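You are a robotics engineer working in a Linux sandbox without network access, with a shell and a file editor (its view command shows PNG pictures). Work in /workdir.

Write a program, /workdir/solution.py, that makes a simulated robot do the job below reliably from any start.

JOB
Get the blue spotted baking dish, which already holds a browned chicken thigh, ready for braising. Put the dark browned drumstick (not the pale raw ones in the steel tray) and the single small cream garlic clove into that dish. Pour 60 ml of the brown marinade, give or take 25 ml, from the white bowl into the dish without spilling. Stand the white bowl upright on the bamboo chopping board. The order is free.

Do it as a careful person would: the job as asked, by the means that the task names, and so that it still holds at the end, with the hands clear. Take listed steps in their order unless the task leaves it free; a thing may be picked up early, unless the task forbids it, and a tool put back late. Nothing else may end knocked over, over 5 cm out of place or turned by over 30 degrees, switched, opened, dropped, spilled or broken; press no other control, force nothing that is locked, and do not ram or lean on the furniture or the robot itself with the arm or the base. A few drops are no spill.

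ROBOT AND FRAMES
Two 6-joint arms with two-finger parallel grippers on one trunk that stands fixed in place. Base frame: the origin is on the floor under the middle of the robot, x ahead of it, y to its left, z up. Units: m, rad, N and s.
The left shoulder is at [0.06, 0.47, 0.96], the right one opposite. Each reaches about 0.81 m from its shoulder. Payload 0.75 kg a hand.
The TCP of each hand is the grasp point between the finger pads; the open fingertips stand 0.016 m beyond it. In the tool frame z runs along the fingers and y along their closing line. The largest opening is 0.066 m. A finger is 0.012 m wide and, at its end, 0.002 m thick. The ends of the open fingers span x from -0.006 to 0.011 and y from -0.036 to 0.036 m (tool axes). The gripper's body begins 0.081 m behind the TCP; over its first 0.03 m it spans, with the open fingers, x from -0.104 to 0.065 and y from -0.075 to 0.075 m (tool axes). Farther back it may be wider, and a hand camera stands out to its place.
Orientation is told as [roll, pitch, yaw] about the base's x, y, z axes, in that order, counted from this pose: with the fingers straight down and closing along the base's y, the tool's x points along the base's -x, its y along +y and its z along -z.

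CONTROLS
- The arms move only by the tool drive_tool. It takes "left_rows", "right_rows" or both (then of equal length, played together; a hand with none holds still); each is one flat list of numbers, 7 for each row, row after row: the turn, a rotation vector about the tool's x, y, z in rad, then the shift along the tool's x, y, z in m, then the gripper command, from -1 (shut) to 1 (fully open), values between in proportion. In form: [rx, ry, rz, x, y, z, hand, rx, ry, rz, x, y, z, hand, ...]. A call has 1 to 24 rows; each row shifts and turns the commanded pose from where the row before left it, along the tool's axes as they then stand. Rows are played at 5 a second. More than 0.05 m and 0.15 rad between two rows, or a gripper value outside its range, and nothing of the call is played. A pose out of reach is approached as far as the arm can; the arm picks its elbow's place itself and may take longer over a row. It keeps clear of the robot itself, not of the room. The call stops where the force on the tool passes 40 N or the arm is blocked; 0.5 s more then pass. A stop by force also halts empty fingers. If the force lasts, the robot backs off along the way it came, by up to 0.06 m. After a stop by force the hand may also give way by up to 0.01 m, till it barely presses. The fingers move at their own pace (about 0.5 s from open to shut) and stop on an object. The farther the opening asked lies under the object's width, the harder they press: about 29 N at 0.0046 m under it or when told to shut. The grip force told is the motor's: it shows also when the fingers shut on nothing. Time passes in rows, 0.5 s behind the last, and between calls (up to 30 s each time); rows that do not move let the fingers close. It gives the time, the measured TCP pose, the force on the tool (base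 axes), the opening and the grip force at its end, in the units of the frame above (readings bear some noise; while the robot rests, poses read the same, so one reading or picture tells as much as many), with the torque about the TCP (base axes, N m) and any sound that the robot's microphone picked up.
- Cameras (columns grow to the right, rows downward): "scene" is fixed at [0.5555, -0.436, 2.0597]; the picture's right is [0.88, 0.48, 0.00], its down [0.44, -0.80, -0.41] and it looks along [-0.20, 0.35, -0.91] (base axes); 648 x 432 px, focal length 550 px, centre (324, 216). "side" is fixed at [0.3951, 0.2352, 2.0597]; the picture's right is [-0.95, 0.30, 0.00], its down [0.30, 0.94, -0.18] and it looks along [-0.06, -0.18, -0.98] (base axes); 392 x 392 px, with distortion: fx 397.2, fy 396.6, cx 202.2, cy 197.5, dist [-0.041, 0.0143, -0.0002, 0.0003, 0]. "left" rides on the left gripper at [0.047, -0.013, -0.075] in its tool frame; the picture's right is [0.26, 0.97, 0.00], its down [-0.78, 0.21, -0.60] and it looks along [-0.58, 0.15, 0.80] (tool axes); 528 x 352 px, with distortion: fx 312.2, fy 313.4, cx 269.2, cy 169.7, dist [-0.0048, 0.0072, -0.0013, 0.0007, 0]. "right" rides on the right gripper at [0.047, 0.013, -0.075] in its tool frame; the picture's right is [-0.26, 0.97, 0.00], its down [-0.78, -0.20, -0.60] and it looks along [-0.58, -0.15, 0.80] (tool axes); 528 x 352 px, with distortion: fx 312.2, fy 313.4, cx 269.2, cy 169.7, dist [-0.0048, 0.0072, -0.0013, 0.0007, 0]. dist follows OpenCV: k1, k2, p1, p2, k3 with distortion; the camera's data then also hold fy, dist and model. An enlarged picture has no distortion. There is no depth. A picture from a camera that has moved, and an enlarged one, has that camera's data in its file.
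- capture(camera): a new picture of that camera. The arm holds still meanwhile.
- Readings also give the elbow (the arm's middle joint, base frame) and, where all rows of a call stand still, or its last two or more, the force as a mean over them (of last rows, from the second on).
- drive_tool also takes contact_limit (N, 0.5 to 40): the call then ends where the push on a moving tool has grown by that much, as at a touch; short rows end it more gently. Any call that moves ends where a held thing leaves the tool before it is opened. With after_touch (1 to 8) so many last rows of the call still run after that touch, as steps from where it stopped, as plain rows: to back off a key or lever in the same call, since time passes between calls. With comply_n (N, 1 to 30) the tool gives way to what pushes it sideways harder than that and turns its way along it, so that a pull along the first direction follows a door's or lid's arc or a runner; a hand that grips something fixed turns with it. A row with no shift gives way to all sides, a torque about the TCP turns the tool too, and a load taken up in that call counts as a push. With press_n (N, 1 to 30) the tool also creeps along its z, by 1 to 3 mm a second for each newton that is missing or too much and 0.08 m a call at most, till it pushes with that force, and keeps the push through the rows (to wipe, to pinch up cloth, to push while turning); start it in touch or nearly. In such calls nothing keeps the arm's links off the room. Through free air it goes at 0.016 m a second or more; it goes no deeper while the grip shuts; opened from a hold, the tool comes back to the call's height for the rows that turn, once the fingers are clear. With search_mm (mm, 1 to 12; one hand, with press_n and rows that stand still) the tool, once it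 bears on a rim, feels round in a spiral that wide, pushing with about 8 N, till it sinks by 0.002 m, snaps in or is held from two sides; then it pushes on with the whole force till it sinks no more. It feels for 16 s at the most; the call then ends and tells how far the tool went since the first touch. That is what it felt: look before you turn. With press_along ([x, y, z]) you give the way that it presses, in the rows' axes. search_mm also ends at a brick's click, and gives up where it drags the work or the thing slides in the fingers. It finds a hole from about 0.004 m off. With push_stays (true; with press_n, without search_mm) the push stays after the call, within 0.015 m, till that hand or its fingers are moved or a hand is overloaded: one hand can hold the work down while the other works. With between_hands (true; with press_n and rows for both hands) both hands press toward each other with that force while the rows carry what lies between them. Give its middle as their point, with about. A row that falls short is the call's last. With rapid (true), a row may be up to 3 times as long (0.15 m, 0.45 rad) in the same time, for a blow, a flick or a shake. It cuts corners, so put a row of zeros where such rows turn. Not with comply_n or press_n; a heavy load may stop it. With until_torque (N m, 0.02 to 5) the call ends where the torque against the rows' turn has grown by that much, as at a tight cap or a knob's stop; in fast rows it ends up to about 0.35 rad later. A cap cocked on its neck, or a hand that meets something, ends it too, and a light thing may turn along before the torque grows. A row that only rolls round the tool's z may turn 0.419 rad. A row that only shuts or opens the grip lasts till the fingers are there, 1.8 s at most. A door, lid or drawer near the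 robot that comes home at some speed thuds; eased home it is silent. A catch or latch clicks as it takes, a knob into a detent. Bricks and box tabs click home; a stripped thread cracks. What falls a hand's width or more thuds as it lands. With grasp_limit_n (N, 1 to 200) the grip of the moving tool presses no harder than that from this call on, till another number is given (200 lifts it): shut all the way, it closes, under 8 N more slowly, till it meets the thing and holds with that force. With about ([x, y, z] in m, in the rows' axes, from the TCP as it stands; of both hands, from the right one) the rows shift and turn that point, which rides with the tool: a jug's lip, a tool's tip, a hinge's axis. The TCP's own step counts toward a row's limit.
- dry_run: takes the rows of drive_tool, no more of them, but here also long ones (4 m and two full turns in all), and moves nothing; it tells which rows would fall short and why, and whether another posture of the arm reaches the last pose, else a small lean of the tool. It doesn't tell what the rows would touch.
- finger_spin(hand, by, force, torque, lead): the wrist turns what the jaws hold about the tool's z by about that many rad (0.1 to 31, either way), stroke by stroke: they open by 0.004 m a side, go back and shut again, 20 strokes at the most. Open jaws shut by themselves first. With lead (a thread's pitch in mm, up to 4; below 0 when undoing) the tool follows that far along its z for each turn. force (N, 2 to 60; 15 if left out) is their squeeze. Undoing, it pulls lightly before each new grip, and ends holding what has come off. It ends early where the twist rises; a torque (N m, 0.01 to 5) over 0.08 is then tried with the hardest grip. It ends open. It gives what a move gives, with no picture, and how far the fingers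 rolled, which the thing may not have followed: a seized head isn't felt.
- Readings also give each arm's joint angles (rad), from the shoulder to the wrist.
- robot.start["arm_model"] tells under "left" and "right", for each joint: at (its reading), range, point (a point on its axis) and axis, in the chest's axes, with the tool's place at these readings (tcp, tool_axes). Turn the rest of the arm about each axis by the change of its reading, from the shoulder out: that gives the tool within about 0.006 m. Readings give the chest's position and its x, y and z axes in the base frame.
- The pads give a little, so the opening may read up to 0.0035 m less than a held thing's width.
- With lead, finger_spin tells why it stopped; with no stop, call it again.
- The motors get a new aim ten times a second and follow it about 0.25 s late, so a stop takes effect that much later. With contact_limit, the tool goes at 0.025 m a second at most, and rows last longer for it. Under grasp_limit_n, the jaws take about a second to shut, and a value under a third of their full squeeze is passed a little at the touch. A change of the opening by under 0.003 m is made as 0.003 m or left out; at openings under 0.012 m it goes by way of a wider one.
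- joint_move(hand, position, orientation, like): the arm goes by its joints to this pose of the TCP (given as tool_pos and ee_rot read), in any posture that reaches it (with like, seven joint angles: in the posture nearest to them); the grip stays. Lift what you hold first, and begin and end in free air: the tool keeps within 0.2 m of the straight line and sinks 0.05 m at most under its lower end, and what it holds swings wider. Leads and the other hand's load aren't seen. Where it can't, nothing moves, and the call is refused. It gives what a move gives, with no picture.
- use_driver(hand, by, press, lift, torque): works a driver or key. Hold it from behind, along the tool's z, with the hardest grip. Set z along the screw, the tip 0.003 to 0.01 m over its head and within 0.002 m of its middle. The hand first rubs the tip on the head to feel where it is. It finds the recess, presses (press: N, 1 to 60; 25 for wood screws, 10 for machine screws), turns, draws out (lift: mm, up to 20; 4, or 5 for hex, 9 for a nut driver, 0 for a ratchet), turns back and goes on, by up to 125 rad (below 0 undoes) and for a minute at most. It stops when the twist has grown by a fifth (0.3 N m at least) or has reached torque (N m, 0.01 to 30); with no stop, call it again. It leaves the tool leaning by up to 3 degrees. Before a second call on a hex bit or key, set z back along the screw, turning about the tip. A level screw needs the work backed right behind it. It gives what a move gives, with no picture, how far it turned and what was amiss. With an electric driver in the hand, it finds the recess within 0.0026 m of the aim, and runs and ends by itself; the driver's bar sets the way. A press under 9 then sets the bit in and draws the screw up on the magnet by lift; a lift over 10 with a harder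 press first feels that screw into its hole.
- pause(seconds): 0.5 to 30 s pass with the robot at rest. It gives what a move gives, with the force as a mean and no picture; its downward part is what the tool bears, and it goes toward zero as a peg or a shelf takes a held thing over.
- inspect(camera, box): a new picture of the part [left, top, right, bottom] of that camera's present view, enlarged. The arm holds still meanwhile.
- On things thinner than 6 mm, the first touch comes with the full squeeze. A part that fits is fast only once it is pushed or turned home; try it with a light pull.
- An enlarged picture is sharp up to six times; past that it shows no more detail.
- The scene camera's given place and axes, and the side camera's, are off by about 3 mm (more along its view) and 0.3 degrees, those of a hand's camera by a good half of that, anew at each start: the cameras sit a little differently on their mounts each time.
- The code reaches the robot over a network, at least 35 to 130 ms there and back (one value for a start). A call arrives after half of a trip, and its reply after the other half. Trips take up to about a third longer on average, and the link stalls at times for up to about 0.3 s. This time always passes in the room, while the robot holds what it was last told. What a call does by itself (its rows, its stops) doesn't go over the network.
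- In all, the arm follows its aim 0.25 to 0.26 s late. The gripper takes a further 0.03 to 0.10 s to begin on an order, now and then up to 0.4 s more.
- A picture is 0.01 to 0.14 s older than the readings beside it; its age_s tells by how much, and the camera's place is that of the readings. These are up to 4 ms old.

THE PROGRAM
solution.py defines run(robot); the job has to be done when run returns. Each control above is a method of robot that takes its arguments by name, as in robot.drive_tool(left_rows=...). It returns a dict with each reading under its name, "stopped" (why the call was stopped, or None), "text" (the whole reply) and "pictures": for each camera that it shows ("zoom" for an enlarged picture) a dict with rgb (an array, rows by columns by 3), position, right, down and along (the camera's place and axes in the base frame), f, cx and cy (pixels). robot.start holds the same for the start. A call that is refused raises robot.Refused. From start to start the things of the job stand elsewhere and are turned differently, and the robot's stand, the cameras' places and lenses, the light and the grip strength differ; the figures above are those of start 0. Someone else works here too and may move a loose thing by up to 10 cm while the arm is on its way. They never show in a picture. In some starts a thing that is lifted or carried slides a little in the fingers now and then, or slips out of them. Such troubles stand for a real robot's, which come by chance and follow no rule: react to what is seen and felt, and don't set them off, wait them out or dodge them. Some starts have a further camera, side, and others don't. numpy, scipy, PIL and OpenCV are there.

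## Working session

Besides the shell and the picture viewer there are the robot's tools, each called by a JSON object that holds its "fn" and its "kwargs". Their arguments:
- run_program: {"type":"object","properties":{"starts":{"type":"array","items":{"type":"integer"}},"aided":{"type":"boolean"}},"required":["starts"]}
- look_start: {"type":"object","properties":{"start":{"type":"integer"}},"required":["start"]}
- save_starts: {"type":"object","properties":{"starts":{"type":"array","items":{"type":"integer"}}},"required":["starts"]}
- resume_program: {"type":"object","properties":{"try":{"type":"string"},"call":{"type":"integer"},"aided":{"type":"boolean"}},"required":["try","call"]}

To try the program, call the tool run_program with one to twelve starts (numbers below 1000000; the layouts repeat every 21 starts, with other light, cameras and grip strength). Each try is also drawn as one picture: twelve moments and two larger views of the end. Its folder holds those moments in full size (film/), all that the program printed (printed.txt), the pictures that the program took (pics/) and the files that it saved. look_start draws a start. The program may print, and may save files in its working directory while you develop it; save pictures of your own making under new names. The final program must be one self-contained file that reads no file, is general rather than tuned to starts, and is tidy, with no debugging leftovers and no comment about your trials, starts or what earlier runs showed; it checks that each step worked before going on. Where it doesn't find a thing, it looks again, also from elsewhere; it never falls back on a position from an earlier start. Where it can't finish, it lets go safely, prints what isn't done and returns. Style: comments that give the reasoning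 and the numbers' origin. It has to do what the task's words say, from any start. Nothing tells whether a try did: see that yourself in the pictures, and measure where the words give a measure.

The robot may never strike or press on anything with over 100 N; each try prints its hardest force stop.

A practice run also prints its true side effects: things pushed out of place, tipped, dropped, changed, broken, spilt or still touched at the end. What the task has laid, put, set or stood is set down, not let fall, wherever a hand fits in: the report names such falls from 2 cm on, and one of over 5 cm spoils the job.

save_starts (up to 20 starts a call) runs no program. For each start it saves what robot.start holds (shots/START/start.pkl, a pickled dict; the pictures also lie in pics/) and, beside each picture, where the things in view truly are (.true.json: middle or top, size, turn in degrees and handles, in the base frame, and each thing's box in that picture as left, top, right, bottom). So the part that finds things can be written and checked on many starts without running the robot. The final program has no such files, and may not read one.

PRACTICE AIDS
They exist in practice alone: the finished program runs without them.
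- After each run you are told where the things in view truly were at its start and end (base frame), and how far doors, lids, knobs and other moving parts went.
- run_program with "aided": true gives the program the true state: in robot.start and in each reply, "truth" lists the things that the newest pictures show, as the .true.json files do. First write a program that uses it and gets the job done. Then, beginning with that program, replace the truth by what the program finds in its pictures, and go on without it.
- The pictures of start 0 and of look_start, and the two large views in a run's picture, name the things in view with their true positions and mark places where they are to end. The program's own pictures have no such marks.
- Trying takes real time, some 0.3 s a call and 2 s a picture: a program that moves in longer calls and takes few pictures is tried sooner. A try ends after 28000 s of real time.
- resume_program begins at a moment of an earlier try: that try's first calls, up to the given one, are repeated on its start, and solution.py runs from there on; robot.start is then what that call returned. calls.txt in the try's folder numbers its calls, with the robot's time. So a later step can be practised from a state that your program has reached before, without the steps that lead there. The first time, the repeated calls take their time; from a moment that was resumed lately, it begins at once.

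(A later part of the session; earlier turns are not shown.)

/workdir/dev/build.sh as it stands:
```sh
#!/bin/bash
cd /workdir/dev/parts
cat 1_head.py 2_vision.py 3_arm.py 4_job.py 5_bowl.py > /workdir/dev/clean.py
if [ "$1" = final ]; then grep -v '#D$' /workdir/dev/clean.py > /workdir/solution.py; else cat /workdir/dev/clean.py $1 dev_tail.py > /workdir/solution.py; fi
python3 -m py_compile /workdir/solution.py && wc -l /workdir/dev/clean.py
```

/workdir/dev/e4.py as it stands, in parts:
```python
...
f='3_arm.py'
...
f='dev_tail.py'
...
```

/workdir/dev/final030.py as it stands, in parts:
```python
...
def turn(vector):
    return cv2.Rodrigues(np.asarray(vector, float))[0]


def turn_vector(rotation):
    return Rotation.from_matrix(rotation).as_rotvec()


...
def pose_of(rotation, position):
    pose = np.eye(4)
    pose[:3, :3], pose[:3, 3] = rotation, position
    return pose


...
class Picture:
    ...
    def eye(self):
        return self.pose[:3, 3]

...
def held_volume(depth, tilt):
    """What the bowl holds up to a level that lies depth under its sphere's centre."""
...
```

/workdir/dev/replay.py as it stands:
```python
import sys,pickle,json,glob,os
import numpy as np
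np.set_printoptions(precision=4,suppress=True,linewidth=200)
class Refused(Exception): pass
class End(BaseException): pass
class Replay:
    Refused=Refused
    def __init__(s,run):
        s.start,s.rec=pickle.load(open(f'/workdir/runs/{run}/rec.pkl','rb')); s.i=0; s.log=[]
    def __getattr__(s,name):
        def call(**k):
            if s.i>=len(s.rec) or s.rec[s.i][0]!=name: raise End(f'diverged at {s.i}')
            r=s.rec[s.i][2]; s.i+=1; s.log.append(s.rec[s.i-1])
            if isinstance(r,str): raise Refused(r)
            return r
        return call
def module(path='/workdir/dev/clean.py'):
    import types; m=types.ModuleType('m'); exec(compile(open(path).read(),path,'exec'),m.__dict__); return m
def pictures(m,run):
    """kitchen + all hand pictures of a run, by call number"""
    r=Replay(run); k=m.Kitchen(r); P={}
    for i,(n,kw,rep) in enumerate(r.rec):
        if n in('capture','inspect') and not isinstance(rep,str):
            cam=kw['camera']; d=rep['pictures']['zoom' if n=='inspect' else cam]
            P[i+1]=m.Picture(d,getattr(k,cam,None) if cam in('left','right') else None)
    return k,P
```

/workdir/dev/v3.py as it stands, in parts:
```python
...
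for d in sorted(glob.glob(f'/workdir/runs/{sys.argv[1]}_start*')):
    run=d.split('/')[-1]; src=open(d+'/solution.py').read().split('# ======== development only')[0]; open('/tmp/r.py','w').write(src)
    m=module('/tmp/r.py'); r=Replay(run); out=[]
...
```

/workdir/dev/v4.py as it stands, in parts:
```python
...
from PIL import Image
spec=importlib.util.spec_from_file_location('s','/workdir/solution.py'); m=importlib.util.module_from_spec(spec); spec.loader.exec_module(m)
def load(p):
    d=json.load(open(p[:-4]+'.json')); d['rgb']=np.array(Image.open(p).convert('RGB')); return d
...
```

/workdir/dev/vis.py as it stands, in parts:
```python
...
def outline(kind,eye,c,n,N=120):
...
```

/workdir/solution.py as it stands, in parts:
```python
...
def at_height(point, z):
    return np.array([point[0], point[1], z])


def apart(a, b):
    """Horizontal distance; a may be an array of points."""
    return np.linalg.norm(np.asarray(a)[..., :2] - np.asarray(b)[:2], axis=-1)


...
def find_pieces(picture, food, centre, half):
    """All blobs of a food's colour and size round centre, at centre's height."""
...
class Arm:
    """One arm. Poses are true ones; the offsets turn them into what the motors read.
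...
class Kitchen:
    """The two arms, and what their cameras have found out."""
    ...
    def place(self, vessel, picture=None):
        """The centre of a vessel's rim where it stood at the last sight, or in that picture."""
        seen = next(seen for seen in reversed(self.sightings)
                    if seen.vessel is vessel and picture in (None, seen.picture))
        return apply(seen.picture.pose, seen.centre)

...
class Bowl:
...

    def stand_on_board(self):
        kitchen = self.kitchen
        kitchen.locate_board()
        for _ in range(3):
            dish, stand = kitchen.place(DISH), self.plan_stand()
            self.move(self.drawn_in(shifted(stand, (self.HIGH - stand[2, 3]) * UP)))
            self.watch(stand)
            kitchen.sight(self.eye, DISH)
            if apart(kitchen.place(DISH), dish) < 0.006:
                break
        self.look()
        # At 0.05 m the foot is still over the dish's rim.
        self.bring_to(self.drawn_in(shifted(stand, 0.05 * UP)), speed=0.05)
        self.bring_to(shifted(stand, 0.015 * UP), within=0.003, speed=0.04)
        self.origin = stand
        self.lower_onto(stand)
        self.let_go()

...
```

```bash
cd /workdir/dev; cat > j2.py <<'E'
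import sys,glob,numpy as np
from replay import *
from multiprocessing import Pool
def one(d):
    run=d.split('/')[-1]; src=open(d+'/solution.py').read().split('# ======== development only')[0]
    import types; m=types.ModuleType('m'); exec(compile(src,'x','exec'),m.__dict__)
    r=Replay(run); m.print=lambda *a,**k:None; seen=[]; K=[]
    oi=m.Kitchen.__init__
    def init(s,*a): oi(s,*a); K.append(s)
    m.Kitchen.__init__=init
    op=m.Arm.picture
    def picture(s,*a,**k):
        p=op(s,*a,**k)
        if s.side=='right': seen.append((r.i,p))
        return p
    m.Arm.picture=picture
    marks={}
    for name in ('pour','stand_on_board','let_go'):
        def wrap(f,name=name):
            def g(s,*a): marks.setdefault(name,r.i); return f(s,*a)
            return g
        setattr(m.Bowl,name,wrap(getattr(m.Bowl,name)))
    try: m.run(r)
    except End as e: pass
    if 'pour' not in marks: return run+' no pour'
    dish=K[0].place(m.DISH); last=None; out=[]; n=0; lasti=0
    for i,p in seen:
        if i<marks['pour']: continue
        g=[q for q in m.find_pieces(p,m.GARLIC,m.at_height(dish,0.933),0.12) if m.apart(q.grasp,dish)<0.1 and 0.022<np.ptp(q.outline@q.axis)<0.045]
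        if len(g)!=1: continue
        g=g[0]; n+=1
        if last is not None:
            dp=m.apart(g.grasp,last.grasp)*1e3; da=np.degrees(np.arccos(min(1,abs(g.axis@last.axis))))
            if dp>7 or da>10: out.append(f'{lasti}->{i}: {dp:.0f}mm {da:.0f}deg')
        last=g; lasti=i
    return f'{run} n{n} {marks} {out}'
ds=[d for n in ('021','023','024','026','029') for d in sorted(glob.glob(f'/workdir/runs/{n}_start*'))]
with Pool(4) as P:
    for s in P.imap(one,ds): print(s.replace("'",""),flush=True)
E
nproc; timeout 570 python3 j2.py
```

```text
2
021_start100 n23 {pour: 222, stand_on_board: 272, let_go: 287} []
021_start101 n22 {pour: 92, stand_on_board: 144, let_go: 159} []
021_start108 n26 {pour: 96, stand_on_board: 154, let_go: 167} []
021_start109 n25 {pour: 88, stand_on_board: 136, let_go: 153} [136->162: 12mm 11deg]
021_start113 n27 {pour: 90, stand_on_board: 144, let_go: 157} []
021_start114 n25 {pour: 94, stand_on_board: 146, let_go: 159} []
023_start100 n24 {pour: 93, stand_on_board: 149, let_go: 166} []
023_start102 n20 {pour: 90, stand_on_board: 142, let_go: 155} []
023_start104 n25 {pour: 96, stand_on_board: 144, let_go: 157} []
023_start109 n23 {pour: 93, stand_on_board: 143, let_go: 156} []
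024_start105 n19 {pour: 93, stand_on_board: 141, let_go: 156} []
024_start115 n25 {pour: 92, stand_on_board: 148, let_go: 161} []
024_start116 n22 {pour: 95, stand_on_board: 149, let_go: 164} []
024_start117 n24 {pour: 96, stand_on_board: 148, let_go: 163} []
024_start118 n21 {pour: 100, stand_on_board: 146, let_go: 159} []
024_start119 n28 {pour: 93, stand_on_board: 147, let_go: 160} []
024_start120 n24 {pour: 93, stand_on_board: 139, let_go: 154} [134->138: 31mm 17deg, 139->163: 14mm 12deg]
```

```bash
cd /workdir/runs; python3 - <<'E'
import cv2,glob,numpy as np
z=sorted(glob.glob('035_start120/pics/*right.png'))
print(len(z))
t=[]
for p in [z[i] for i in (5,13,15,19,23,31,39,-1)]:
    a=cv2.imread(p)[70:290,130:400]
    a=cv2.resize(a,(400,326)); cv2.putText(a,p.split('/')[-1],(3,16),0,0.6,(0,255,255),2); t.append(a)
cv2.imwrite('/workdir/dev/v.png',np.vstack([np.hstack(t[i:i+4]) for i in range(0,8,4)]))
E
grep -n 'bowl \[' 024_start120/log.txt | cut -c1-150 | sed -n '1,4p;22,40p'
```

```text
47
30:   #86 bowl [0.4205 0.4104 0.9693] [2.5 0.4] 0.76 in hand [8. 0. 1.] [ 2.6 -0. ] w 0.0135 V 167 D 46
31:   #88 bowl [0.4127 0.4074 0.9747] [ -4.4 -10.4] 0.83 in hand [  1.  -3. -11.] [ -1.8 -10.4] w 0.0104 V 135 D 46
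32:   #90 bowl [0.4183 0.4114 0.9892] [-0.3 -1.3] 0.83 in hand [  1.  -3. -12.] [ -1.9 -11. ] w 0.0103 V 158 D 46
33:   #91 bowl [0.4187 0.4115 0.9892] [-0.3 -1.2] 0.82 in hand [  1.  -3. -12.] [ -1.9 -10.9] w 0.0103 V 159 D 46
65:   #130 bowl [0.456  0.0102 1.0697] [-20.  -29.1] 0.8 in hand [ -2.   1. -13.] [-3.6 -8.8] w 0.0104 V 98 D 44
67:   #132 bowl [0.456  0.0099 1.0699] [-20.2 -29.1] 0.8 in hand [ -2.   1. -13.] [-3.7 -8.8] w 0.0104 V 88 D 44
69:   #134 bowl [0.456  0.0098 1.0704] [-20.3 -28.9] 0.82 in hand [ -2.   1. -12.] [-3.8 -8.5] w 0.0104 V 83 D 44
71:   #138 bowl [0.4567 0.0104 1.064 ] [ 1.7 -3.6] 0.85 in hand [ -3.   0. -13.] [ -2.3 -11.5] w 0.0104 V 96 D 45
72:   #139 bowl [0.4566 0.0104 1.0641] [ 1.8 -3.6] 0.84 in hand [ -3.   0. -13.] [ -2.2 -11.5] w 0.0104 V 96 D 45
75:   #144 bowl [0.6181 0.1206 1.0762] [ 0.4 -0.1] 0.77 in hand [ -3.  -3. -12.] [ -2.  -12.2] w 0.0104 V 91 D 47
76:   #146 bowl [0.616  0.1217 1.0398] [-0.1  0.2] 0.77 in hand [ -3.  -3. -13.] [ -2.  -12.2] w 0.0104 V 93 D 47
77:   #148 bowl [0.615  0.1198 1.0047] [0.1 0.1] 0.78 in hand [ -3.  -3. -12.] [ -1.8 -12.4] w 0.0104 V 93 D 48
78:   #150 bowl [0.6174 0.1216 1.0025] [-0.3  0.2] 0.82 in hand [ -3.  -3. -12.] [ -1.9 -12.5] w 0.0104 V 95 D 47
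79:   #152 bowl [0.6182 0.1231 0.9895] [-2.5 -0.2] 0.81 in hand [ -2.  -3. -10.] [ -3.8 -11.8] w 0.0099 V 96 D 50
80:   #154 bowl [0.6185 0.1233 0.9895] [-2.5  0.1] 0.81 in hand [ -2.  -3. -10.] [ -3.7 -11.8] w 0.0099 V 94 D 50
```

View /workdir/dev/v.png

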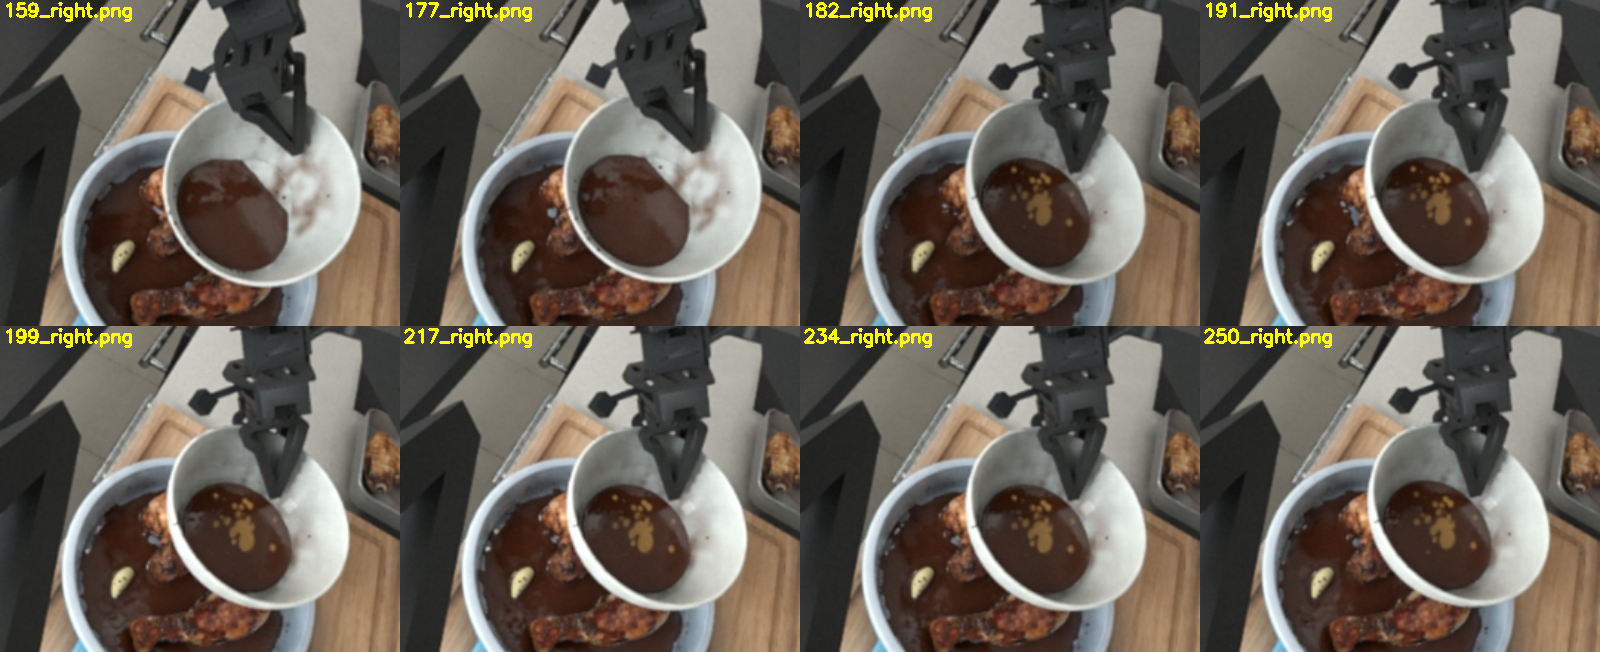

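```bash
cd /workdir/dev; cat > parts/exp9.py <<'E'


class Watch:
    def __init__(s, robot): s.robot, s.last, s.out = robot, {}, []
    def __call__(s, tag, camera="right"):
        r = s.robot.capture(camera=camera)
        T = r["truth"]
        T = T if isinstance(T, list) else T["things"]
        moved = []
        for t in T:
            name = t.get("name", "")
            if name.startswith(("browned", "garlic")):
                p = np.r_[np.array(t["centre"]) * 1e3, t.get("yaw", 0)]
                if name in s.last and np.abs(p - s.last[name]).max() > 1.5: moved.append((name.split()[-1], (p - s.last[name]).round().astype(int).tolist()))
                s.last[name] = p
        s.out.append(tag + (str(moved) if moved else ""))

def run(robot):
    import pickle
    st, rec = pickle.load(open('/workdir/runs/024_start120/rec.pkl', 'rb'))
    w = Watch(robot)
    try:
        for i in range(124, 159):
            n, k, _ = rec[i]
            if i == 135 and REST: robot.pause(seconds=REST); w("rest")
            if n not in ("inspect", "capture"): getattr(robot, n)(**k); w(f"{i + 1}", "right" if i < 140 else "side")
    finally:
        print("REST", REST, " ".join(w.out))
REST = 0
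E
cat final030.py parts/exp9.py > ../solution.py
```

```text
(no output)
```

{"fn": "resume_program", "kwargs": {"try": "024_start120", "call": 123, "aided": true}}

```text
start 120: the program ran to its end; ended at 175 s after 40 calls; force stops 0; side effects: none; picture: runs/036_start120/film.png
truly, at the start (base frame, m): browned chicken drumstick middle [0.58, -0.191, 0.94], turned -90.0 degrees; spotted baking dish middle [0.45, 0.0, 0.939], turned -105.0 degrees; garlic clove middle [0.42, -0.2, 0.924], turned -90.0 degrees; marinade bowl middle [0.414, 0.412, 0.934], turned 76.0 degrees; chopping board top [0.51, -0.03, 0.918], turned -90.0 degrees; kitchen scale tare button middle [0.384, -0.695, 0.919], slid to -0.0 (shut 0.0, open 0.002); browned chicken thigh middle [0.434, 0.039, 0.946], turned -90.0 degrees; mug middle [0.42, -0.83, 0.947], turned -60.0 degrees; kitchen scale middle [0.47, -0.64, 0.909], turned -90.0 degrees; rice cup middle [0.4, -0.46, 0.926], turned -90.0 degrees; bamboo chopping board middle [0.515, -0.032, 0.914], turned -92.0 degrees; mug middle [0.43, -0.96, 0.947], turned -150.0 degrees
truly, at the end (base frame, m): browned chicken drumstick middle [0.471, -0.029, 0.947], turned -82.0 degrees; spotted baking dish middle [0.45, 0.0, 0.939], turned -105.0 degrees; garlic clove middle [0.392, -0.036, 0.931], turned -95.0 degrees; marinade bowl middle [0.619, 0.121, 0.952], turned 121.0 degrees; chopping board top [0.51, -0.03, 0.918], turned -90.0 degrees; browned chicken thigh middle [0.434, 0.039, 0.946], turned -90.0 degrees; bamboo chopping board middle [0.515, -0.032, 0.914], turned -92.0 degrees; oven temperature dial middle [0.293, 0.552, 0.806], turned to 0.0 degrees (shut 0.0, open 260.0); peppermint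 tea box middle [0.751, -0.024, 0.964], turned -92.0 degrees; tin lid middle [0.762, 0.098, 0.966], turned -90.0 degrees; hibiscus tea box middle [0.755, 0.033, 0.942], turned -92.0 degrees; hob four zone key middle [0.629, 0.59, 0.906], slid to -0.0 (shut 0.0, open 0.002); black tea tin middle [0.762, 0.098, 0.937], turned -90.0 degrees; ginger tea box middle [0.815, -0.026, 0.964], turned -92.0 degrees
truly, parts that move: kitchen scale tare button slides from 0 (shut) to 2 (open) mm: -0 at the start, -0 to -0 on the way, -0 at the end; top drawer slides from 0 (shut) to 475 (open) mm: 0 at the start, 0 to 0 on the way, 0 at the end; oven temperature dial turns from 0 (shut) to 260 (open) degrees: 0 at the start, 0 to 0 on the way, 0 at the end; hob four zone key slides from 0 (shut) to 2 (open) mm: -0 at the start, -0 to -0 on the way, -0 at the end; hob three zone key slides from 0 (shut) to 2 (open) mm: -0 at the start, -0 to -0 on the way, -0 at the end
REST 0 125 127 129 131 133 135 136 137 140 141 145 147 149 151 153 155 156 157 158 159
```

{"fn": "resume_program", "kwargs": {"try": "024_start120", "call": 123, "aided": true}}

```text
start 120: the program ran to its end; ended at 175 s after 40 calls; force stops 0; side effects: none; picture: runs/037_start120/film.png
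truly, at the start (base frame, m): browned chicken drumstick middle [0.58, -0.191, 0.94], turned -90.0 degrees; spotted baking dish middle [0.45, 0.0, 0.939], turned -105.0 degrees; garlic clove middle [0.42, -0.2, 0.924], turned -90.0 degrees; marinade bowl middle [0.414, 0.412, 0.934], turned 76.0 degrees; chopping board top [0.51, -0.03, 0.918], turned -90.0 degrees; kitchen scale tare button middle [0.384, -0.695, 0.919], slid to -0.0 (shut 0.0, open 0.002); browned chicken thigh middle [0.434, 0.039, 0.946], turned -90.0 degrees; mug middle [0.42, -0.83, 0.947], turned -60.0 degrees; kitchen scale middle [0.47, -0.64, 0.909], turned -90.0 degrees; rice cup middle [0.4, -0.46, 0.926], turned -90.0 degrees; bamboo chopping board middle [0.515, -0.032, 0.914], turned -92.0 degrees; mug middle [0.43, -0.96, 0.947], turned -150.0 degrees
truly, at the end (base frame, m): browned chicken drumstick middle [0.471, -0.029, 0.947], turned -82.0 degrees; spotted baking dish middle [0.45, 0.0, 0.939], turned -105.0 degrees; garlic clove middle [0.392, -0.036, 0.931], turned -95.0 degrees; marinade bowl middle [0.619, 0.12, 0.952], turned 121.0 degrees; chopping board top [0.51, -0.03, 0.918], turned -90.0 degrees; browned chicken thigh middle [0.434, 0.039, 0.946], turned -90.0 degrees; bamboo chopping board middle [0.515, -0.032, 0.914], turned -92.0 degrees; oven temperature dial middle [0.293, 0.552, 0.806], turned to 0.0 degrees (shut 0.0, open 260.0); peppermint tea box middle [0.751, -0.024, 0.964], turned -92.0 degrees; tin lid middle [0.762, 0.098, 0.966], turned -90.0 degrees; hibiscus tea box middle [0.755, 0.033, 0.942], turned -92.0 degrees; hob four zone key middle [0.629, 0.59, 0.906], slid to -0.0 (shut 0.0, open 0.002); black tea tin middle [0.762, 0.098, 0.937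], turned -90.0 degrees; ginger tea box middle [0.815, -0.026, 0.964], turned -92.0 degrees
truly, parts that move: kitchen scale tare button slides from 0 (shut) to 2 (open) mm: -0 at the start, -0 to -0 on the way, -0 at the end; top drawer slides from 0 (shut) to 475 (open) mm: 0 at the start, 0 to 0 on the way, 0 at the end; oven temperature dial turns from 0 (shut) to 260 (open) degrees: 0 at the start, 0 to 0 on the way, 0 at the end; hob four zone key slides from 0 (shut) to 2 (open) mm: -0 at the start, -0 to -0 on the way, -0 at the end; hob three zone key slides from 0 (shut) to 2 (open) mm: -0 at the start, -0 to -0 on the way, -0 at the end
REST 0 125 127 129 131 133 135 136 137 140 141 145 147 149 151 153 155 156 157 158 159
```

{"fn": "resume_program", "kwargs": {"try": "024_start120", "call": 123, "aided": true}}

```text
start 120: the program ran to its end; ended at 175 s after 40 calls; force stops 0; side effects: none; picture: runs/038_start120/film.png
truly, at the start (base frame, m): browned chicken drumstick middle [0.58, -0.191, 0.94], turned -90.0 degrees; spotted baking dish middle [0.45, 0.0, 0.939], turned -105.0 degrees; garlic clove middle [0.42, -0.2, 0.924], turned -90.0 degrees; marinade bowl middle [0.414, 0.412, 0.934], turned 76.0 degrees; chopping board top [0.51, -0.03, 0.918], turned -90.0 degrees; kitchen scale tare button middle [0.384, -0.695, 0.919], slid to -0.0 (shut 0.0, open 0.002); browned chicken thigh middle [0.434, 0.039, 0.946], turned -90.0 degrees; mug middle [0.42, -0.83, 0.947], turned -60.0 degrees; kitchen scale middle [0.47, -0.64, 0.909], turned -90.0 degrees; rice cup middle [0.4, -0.46, 0.926], turned -90.0 degrees; bamboo chopping board middle [0.515, -0.032, 0.914], turned -92.0 degrees; mug middle [0.43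, -0.96, 0.947], turned -150.0 degrees
truly, at the end (base frame, m): browned chicken drumstick middle [0.472, -0.031, 0.947], turned -82.0 degrees; spotted baking dish middle [0.45, 0.0, 0.939], turned -105.0 degrees; garlic clove middle [0.399, -0.036, 0.932], turned -103.0 degrees; marinade bowl middle [0.622, 0.123, 0.952], turned 123.0 degrees; chopping board top [0.51, -0.03, 0.918], turned -90.0 degrees; browned chicken thigh middle [0.434, 0.04, 0.946], turned -93.0 degrees; bamboo chopping board middle [0.515, -0.032, 0.914], turned -92.0 degrees; oven temperature dial middle [0.293, 0.552, 0.806], turned to 0.0 degrees (shut 0.0, open 260.0); peppermint tea box middle [0.751, -0.024, 0.964], turned -92.0 degrees; tin lid middle [0.762, 0.098, 0.966], turned -90.0 degrees; hibiscus tea box middle [0.755, 0.033, 0.942], turned -92.0 degrees; hob four zone key middle [0.629, 0.59, 0.906], slid to -0.0 (shut 0.0, open 0.002); black tea tin middle [0.762, 0.098, 0.937], turned -90.0 degrees; ginger tea box middle [0.815, -0.026, 0.964], turned -92.0 degrees
truly, parts that move: kitchen scale tare button slides from 0 (shut) to 2 (open) mm: -0 at the start, -0 to -0 on the way, -0 at the end; top drawer slides from 0 (shut) to 475 (open) mm: 0 at the start, 0 to 0 on the way, 0 at the end; oven temperature dial turns from 0 (shut) to 260 (open) degrees: 0 at the start, 0 to 0 on the way, 0 at the end; hob four zone key slides from 0 (shut) to 2 (open) mm: -0 at the start, -0 to -0 on the way, -0 at the end; hob three zone key slides from 0 (shut) to 2 (open) mm: -0 at the start, -0 to -0 on the way, -0 at the end
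REST 0 125 127 129 131 133 135 136 137 140 141 145 147 149 151 153 155[('drumstick', [1, -2, 0, 0]), ('clove', [7, 0, 1, -8]), ('thigh', [0, 1, 0, -3])] 156 157 158 159
```

```bash
cd /workdir/dev; cat > j3.py <<'E'
import re,glob,numpy as np,cv2,sys
from replay import module
m=module('/workdir/dev/final030.py')
ds=np.arange(.03,.06,.0002); vs=[m.held_volume(d,0) for d in ds]
out=[]
for d in sorted(sum([glob.glob(f'/workdir/runs/{n}_start*') for n in sys.argv[1:]],[])):
    L=[(float(a),float(b)) for a,b in re.findall(r' V (\d+) D (\d+)',open(d+'/log.txt').read())]
    if len(L)<10: continue
    V=np.median([l[0] for l in L[-5:]]); D=np.median([l[1] for l in L[-6:-2]]); De=L[-1][1]
    lev=np.interp(-V,-np.array(vs),ds)*1e3-3.5
    out.append((De-lev,d[-12:],V,D,De,L[0][1],L[2][1]))
for o in sorted(out): print('dip %.1f %s V %.0f Dcarry %.0f Dend %.0f Dgrip %.0f Dlift %.0f'%o)
E
python3 j3.py 024 026 029
```

```text
dip -8.1 024_start116 V 49 Dcarry 42 Dend 42 Dgrip 44 Dlift 44
dip -6.9 024_start123 V 57 Dcarry 42 Dend 42 Dgrip 42 Dlift 38
dip -6.8 029_start126 V 65 Dcarry 40 Dend 41 Dgrip 43 Dlift 42
dip -6.1 026_start118 V 70 Dcarry 41 Dend 41 Dgrip 42 Dlift 41
dip -5.7 029_start129 V 73 Dcarry 41 Dend 41 Dgrip 44 Dlift 43
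dip -5.6 024_start105 V 90 Dcarry 39 Dend 39 Dgrip 42 Dlift 41
dip -5.3 024_start118 V 76 Dcarry 41 Dend 41 Dgrip 42 Dlift 40
dip -4.5 029_start134 V 67 Dcarry 43 Dend 43 Dgrip 42 Dlift 41
dip -3.3 024_start122 V 76 Dcarry 43 Dend 43 Dgrip 42 Dlift 42
dip -3.1 024_start115 V 86 Dcarry 42 Dend 42 Dgrip 43 Dlift 43
dip -2.9 029_start125 V 57 Dcarry 44 Dend 46 Dgrip 43 Dlift 42
dip -2.7 026_start115 V 89 Dcarry 42 Dend 42 Dgrip 44 Dlift 44
dip -2.7 029_start124 V 89 Dcarry 42 Dend 42 Dgrip 42 Dlift 42
dip -1.8 029_start131 V 65 Dcarry 46 Dend 46 Dgrip 46 Dlift 44
dip -1.6 026_start119 V 90 Dcarry 42 Dend 43 Dgrip 43 Dlift 43
dip -0.5 029_start127 V 67 Dcarry 47 Dend 47 Dgrip 42 Dlift 42
dip -0.3 024_start121 V 76 Dcarry 46 Dend 46 Dgrip 41 Dlift 39
dip -0.3 029_start128 V 76 Dcarry 46 Dend 46 Dgrip 45 Dlift 44
dip 0.5 029_start133 V 75 Dcarry 46 Dend 47 Dgrip 46 Dlift 45
dip 0.5 029_start135 V 91 Dcarry 44 Dend 45 Dgrip 46 Dlift 45
dip 0.8 029_start132 V 55 Dcarry 50 Dend 50 Dgrip 46 Dlift 45
dip 1.3 029_start130 V 89 Dcarry 46 Dend 46 Dgrip 47 Dlift 46
dip 1.7 024_start119 V 92 Dcarry 45 Dend 46 Dgrip 44 Dlift 43
dip 5.4 024_start117 V 98 Dcarry 48 Dend 49 Dgrip 44 Dlift 44
dip 5.9 024_start120 V 94 Dcarry 47 Dend 50 Dgrip 46 Dlift 46
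dip 8.2 026_start120 V 105 Dcarry 51 Dend 51 Dgrip 47 Dlift 46
```

```bash
cd /workdir/dev; python3 - <<'E'
s=open('parts/exp9.py').read().split('def run(robot):')[0]
s+='''def run(robot):
    import pickle
    st, rec = pickle.load(open('/workdir/runs/024_start120/rec.pkl', 'rb'))
    w = Watch(robot)
    def rows(openings): return [x for o in openings for x in (0, 0, 0, 0, 0, 0, 2 * o / 0.066 - 1)]
    try:
        for i in range(124, 153):
            n, k, _ = rec[i]
            if n not in ("inspect", "capture"): getattr(robot, n)(**k)
        w("begin", "side")
        for _ in range(25):
            for tag, o in (("F", [0.04] * 3), ("S", list(np.arange(0.014, 0.0401, 0.0032)) + [0.04])):
                robot.drive_tool(left_rows=rows(o)); w(tag, "side")
                robot.drive_tool(left_rows=rows([0] * 3)); w("c", "side")
    finally:
        print(" ".join(w.out))
'''
open('parts/exp9.py','w').write(s)
E
cat final030.py parts/exp9.py > ../solution.py
```

```text
(no output)
```

{"fn": "resume_program", "kwargs": {"try": "024_start120", "call": 123, "aided": true}}

```text
start 120: the program ran to its end; ended at 340 s after 216 calls; force stops 0; side effects: marinade bowl is still touched; picture: runs/039_start120/film.png
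truly, at the start (base frame, m): browned chicken drumstick middle [0.58, -0.191, 0.94], turned -90.0 degrees; spotted baking dish middle [0.45, 0.0, 0.939], turned -105.0 degrees; garlic clove middle [0.42, -0.2, 0.924], turned -90.0 degrees; marinade bowl middle [0.414, 0.412, 0.934], turned 76.0 degrees; chopping board top [0.51, -0.03, 0.918], turned -90.0 degrees; kitchen scale tare button middle [0.384, -0.695, 0.919], slid to -0.0 (shut 0.0, open 0.002); browned chicken thigh middle [0.434, 0.039, 0.946], turned -90.0 degrees; mug middle [0.42, -0.83, 0.947], turned -60.0 degrees; kitchen scale middle [0.47, -0.64, 0.909], turned -90.0 degrees; rice cup middle [0.4, -0.46, 0.926], turned -90.0 degrees; bamboo chopping board middle [0.515, -0.032, 0.914], turned -92.0 degrees; mug middle [0.43, -0.96, 0.947], turned -150.0 degrees
truly, at the end (base frame, m): browned chicken drumstick middle [0.473, -0.032, 0.947], turned -79.0 degrees; spotted baking dish middle [0.45, 0.0, 0.939], turned -105.0 degrees; garlic clove middle [0.401, -0.056, 0.93], turned -121.0 degrees; marinade bowl middle [0.615, 0.127, 0.952], turned 122.0 degrees; chopping board top [0.51, -0.03, 0.918], turned -90.0 degrees; marinated chicken thigh middle [0.659, 0.319, 0.919]; top drawer middle [0.555, 0.227, 0.78], slid to 0.0 (shut 0.0, open 0.475); black tea tin middle [0.762, 0.098, 0.937], turned -90.0 degrees; tin lid middle [0.762, 0.098, 0.966], turned -90.0 degrees; marinated chicken drumstick middle [0.751, 0.306, 0.92]; browned chicken thigh middle [0.432, 0.041, 0.946], turned -91.0 degrees; hibiscus tea box middle [0.755, 0.033, 0.942], turned -92.0 degrees; bamboo chopping board middle [0.515, -0.032, 0.914], turned -92.0 degrees; steel tray middle [0.785, 0.312, 0.917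], turned -90.0 degrees; bamboo tea caddy middle [0.812, 0.063, 0.938], turned -92.0 degrees; peppermint tea box middle [0.751, -0.024, 0.964], turned -92.0 degrees
truly, parts that move: kitchen scale tare button slides from 0 (shut) to 2 (open) mm: -0 at the start, -0 to -0 on the way, -0 at the end; top drawer slides from 0 (shut) to 475 (open) mm: 0 at the start, 0 to 0 on the way, 0 at the end
begin F[('clove', [5, -6, 0, -3]), ('thigh', [0, 2, 0, 0])] c[('clove', [5, -5, -1, -4])] S[('drumstick', [2, -2, 0, 0]), ('clove', [5, -10, 0, -22])] c[('drumstick', [1, -1, 0, 3]), ('clove', [-6, 1, 0, 3])] F c S c F c S c F c S c F c S c F c S c F c S c F c S c F c S c F c S c F c S c F c S c F c S c F c S c F c S c F c S c F c S c F c S c F c S c F c S c F c S c F c S c F c S c F c S c F c S c
```

```bash
cd /workdir/runs; python3 - <<'E'
import cv2,glob,numpy as np
z=sorted(glob.glob('039_start120/pics/*side.png'))
a=cv2.imread('039_start120/film.png')[600:,640:]
t=[cv2.resize(a[60:300,200:520],(480,360))]
for p in [z[i] for i in (0,2,4,8,-1)]:
    a=cv2.imread(p)[130:250,100:260]
    a=cv2.resize(a,(480,360),interpolation=cv2.INTER_CUBIC); cv2.putText(a,p.split('/')[-1],(3,16),0,0.6,(0,255,255),2); t.append(a)
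cv2.imwrite('/workdir/dev/v.png',np.vstack([np.hstack(t[i:i+3]) for i in range(0,6,3)]))
E
```

```text
(no output)
```

View /workdir/dev/v.png

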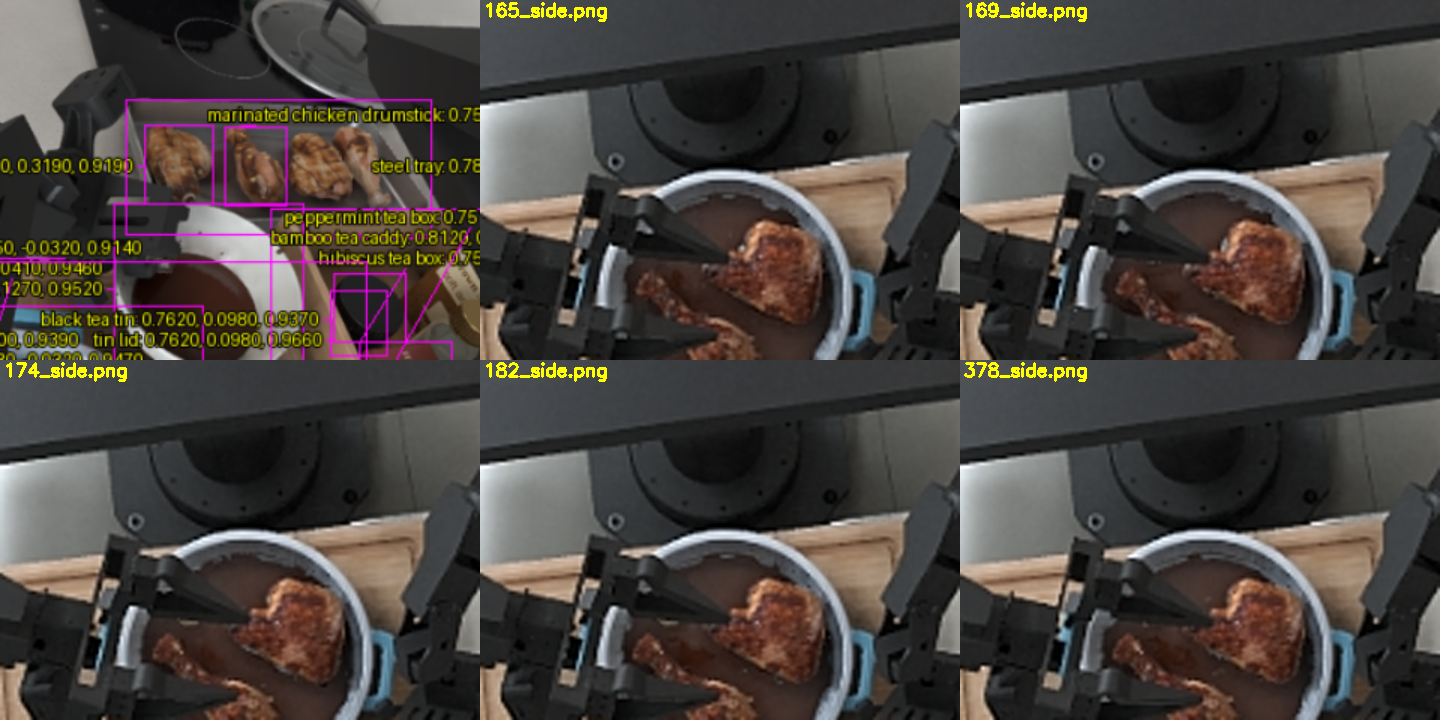

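```bash
cd /workdir/dev; python3 - <<'E'
s=open('parts/exp9.py').read().split('def run(robot):')[0]
s+='''def run(robot):
    import pickle
    from scipy.linalg import logm, expm
    st, rec = pickle.load(open('/workdir/runs/024_start120/rec.pkl', 'rb'))
    w = Watch(robot)
    T = np.eye(4)
    for r in np.reshape(rec[135][1]["left_rows"], (-1, 7)): T = T @ pose_of(turn(r[:3]), r[3:6])
    total = np.linalg.norm(turn_vector(T[:3, :3])); G = np.real(logm(T)) / total
    def rock(angle, rate):
        n = int(np.ceil(abs(angle) / rate * 5)); t = np.linspace(0, 1, n + 1); rows = []
        for d in np.diff(t * t * (3 - 2 * t)):
            S = expm(G * angle * d); rows += [*turn_vector(S[:3, :3]), *S[:3, 3], -1]
        robot.drive_tool(left_rows=[float(x) for x in rows])
    try:
        for i in range(124, 135):
            n, k, _ = rec[i]
            if n not in ("inspect", "capture"): getattr(robot, n)(**k)
        w("begin")
        rock(total - 0.2, 0.4); w("near")
        for _ in range(10):
            rock(-0.15, 0.4); rock(0.15, 0.4); w("dry")
            rock(0.4, 0.1); w("Sin"); rock(-0.4, 0.1); w("Sout")
            rock(0.4, 0.5); w("Fin"); rock(-0.4, 0.5); w("Fout")
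    finally:
        print(round(total, 2), " ".join(w.out))
'''
open('parts/exp9.py','w').write(s)
E
cat final030.py parts/exp9.py > ../solution.py
```

```text
(no output)
```

{"fn": "resume_program", "kwargs": {"try": "024_start120", "call": 123, "aided": true}}

```text
start 120: the program ran to its end; ended at 290 s after 119 calls; force stops 0; side effects: marinade bowl is still touched; picture: runs/040_start120/film.png
truly, at the start (base frame, m): browned chicken drumstick middle [0.58, -0.191, 0.94], turned -90.0 degrees; spotted baking dish middle [0.45, 0.0, 0.939], turned -105.0 degrees; garlic clove middle [0.42, -0.2, 0.924], turned -90.0 degrees; marinade bowl middle [0.414, 0.412, 0.934], turned 76.0 degrees; chopping board top [0.51, -0.03, 0.918], turned -90.0 degrees; kitchen scale tare button middle [0.384, -0.695, 0.919], slid to -0.0 (shut 0.0, open 0.002); browned chicken thigh middle [0.434, 0.039, 0.946], turned -90.0 degrees; mug middle [0.42, -0.83, 0.947], turned -60.0 degrees; kitchen scale middle [0.47, -0.64, 0.909], turned -90.0 degrees; rice cup middle [0.4, -0.46, 0.926], turned -90.0 degrees; bamboo chopping board middle [0.515, -0.032, 0.914], turned -92.0 degrees; mug middle [0.43, -0.96, 0.947], turned -150.0 degrees
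truly, at the end (base frame, m): browned chicken drumstick middle [0.471, -0.029, 0.947], turned -82.0 degrees; spotted baking dish middle [0.45, 0.0, 0.939], turned -105.0 degrees; garlic clove middle [0.392, -0.036, 0.931], turned -95.0 degrees; marinade bowl middle [0.463, 0.024, 1.046], turned 88.0 degrees; chopping board top [0.51, -0.03, 0.918], turned -90.0 degrees; browned chicken thigh middle [0.434, 0.039, 0.946], turned -90.0 degrees; bamboo chopping board middle [0.515, -0.032, 0.914], turned -92.0 degrees; tin lid middle [0.762, 0.098, 0.966], turned -90.0 degrees; hibiscus tea box middle [0.755, 0.033, 0.942], turned -92.0 degrees; peppermint tea box middle [0.751, -0.024, 0.964], turned -92.0 degrees; black tea tin middle [0.762, 0.098, 0.937], turned -90.0 degrees; top drawer middle [0.555, 0.227, 0.78], slid to 0.0 (shut 0.0, open 0.475); marinated chicken thigh middle [0.659, 0.319, 0.919]; bamboo tea caddy middle [0.812, 0.063, 0.938], turned -92.0 degrees; herb jar middle [0.822, 0.054, 0.957], turned -90.0 degrees; ginger tea box middle [0.815, -0.026, 0.964], turned -92.0 degrees
truly, parts that move: kitchen scale tare button slides from 0 (shut) to 2 (open) mm: -0 at the start, -0 to -0 on the way, -0 at the end; top drawer slides from 0 (shut) to 475 (open) mm: 0 at the start, 0 to 0 on the way, 0 at the end
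0.42 begin near dry Sin Sout Fin Fout dry Sin Sout Fin Fout dry Sin Sout Fin Fout dry Sin Sout Fin Fout dry Sin Sout Fin Fout dry Sin Sout Fin Fout dry Sin Sout Fin Fout dry Sin Sout Fin Fout dry Sin Sout Fin Fout dry Sin Sout Fin Fout
```

```bash
cd /workdir/dev; ./build.sh final; cd ..; cmp solution.py runs/030_start147/solution.py && cmp solution.py dev/final030.py && echo "identical to the file tried on 136-147"; grep -c 'pickle\|open(\|truth\|#D' solution.py; tail -8 solution.py
```

```text
1615 /workdir/dev/clean.py
identical to the file tried on 136-147
0
            undone.append(f"about {bowl.spilt:.0f} ml were spilt on the way to the dish")
    else:
        undone.append("all of it, since the dish on its board was not found")
    for arm in (kitchen.left, kitchen.right):
        # A hand that could not set its load down keeps it rather than drop it.
        if arm.command > -1:
            kitchen.attempt(kitchen.park, arm, times=2)
    print("Not done: " + "; ".join(undone) if undone else f"Done, with {bowl.poured:.0f} ml of marinade.")
```

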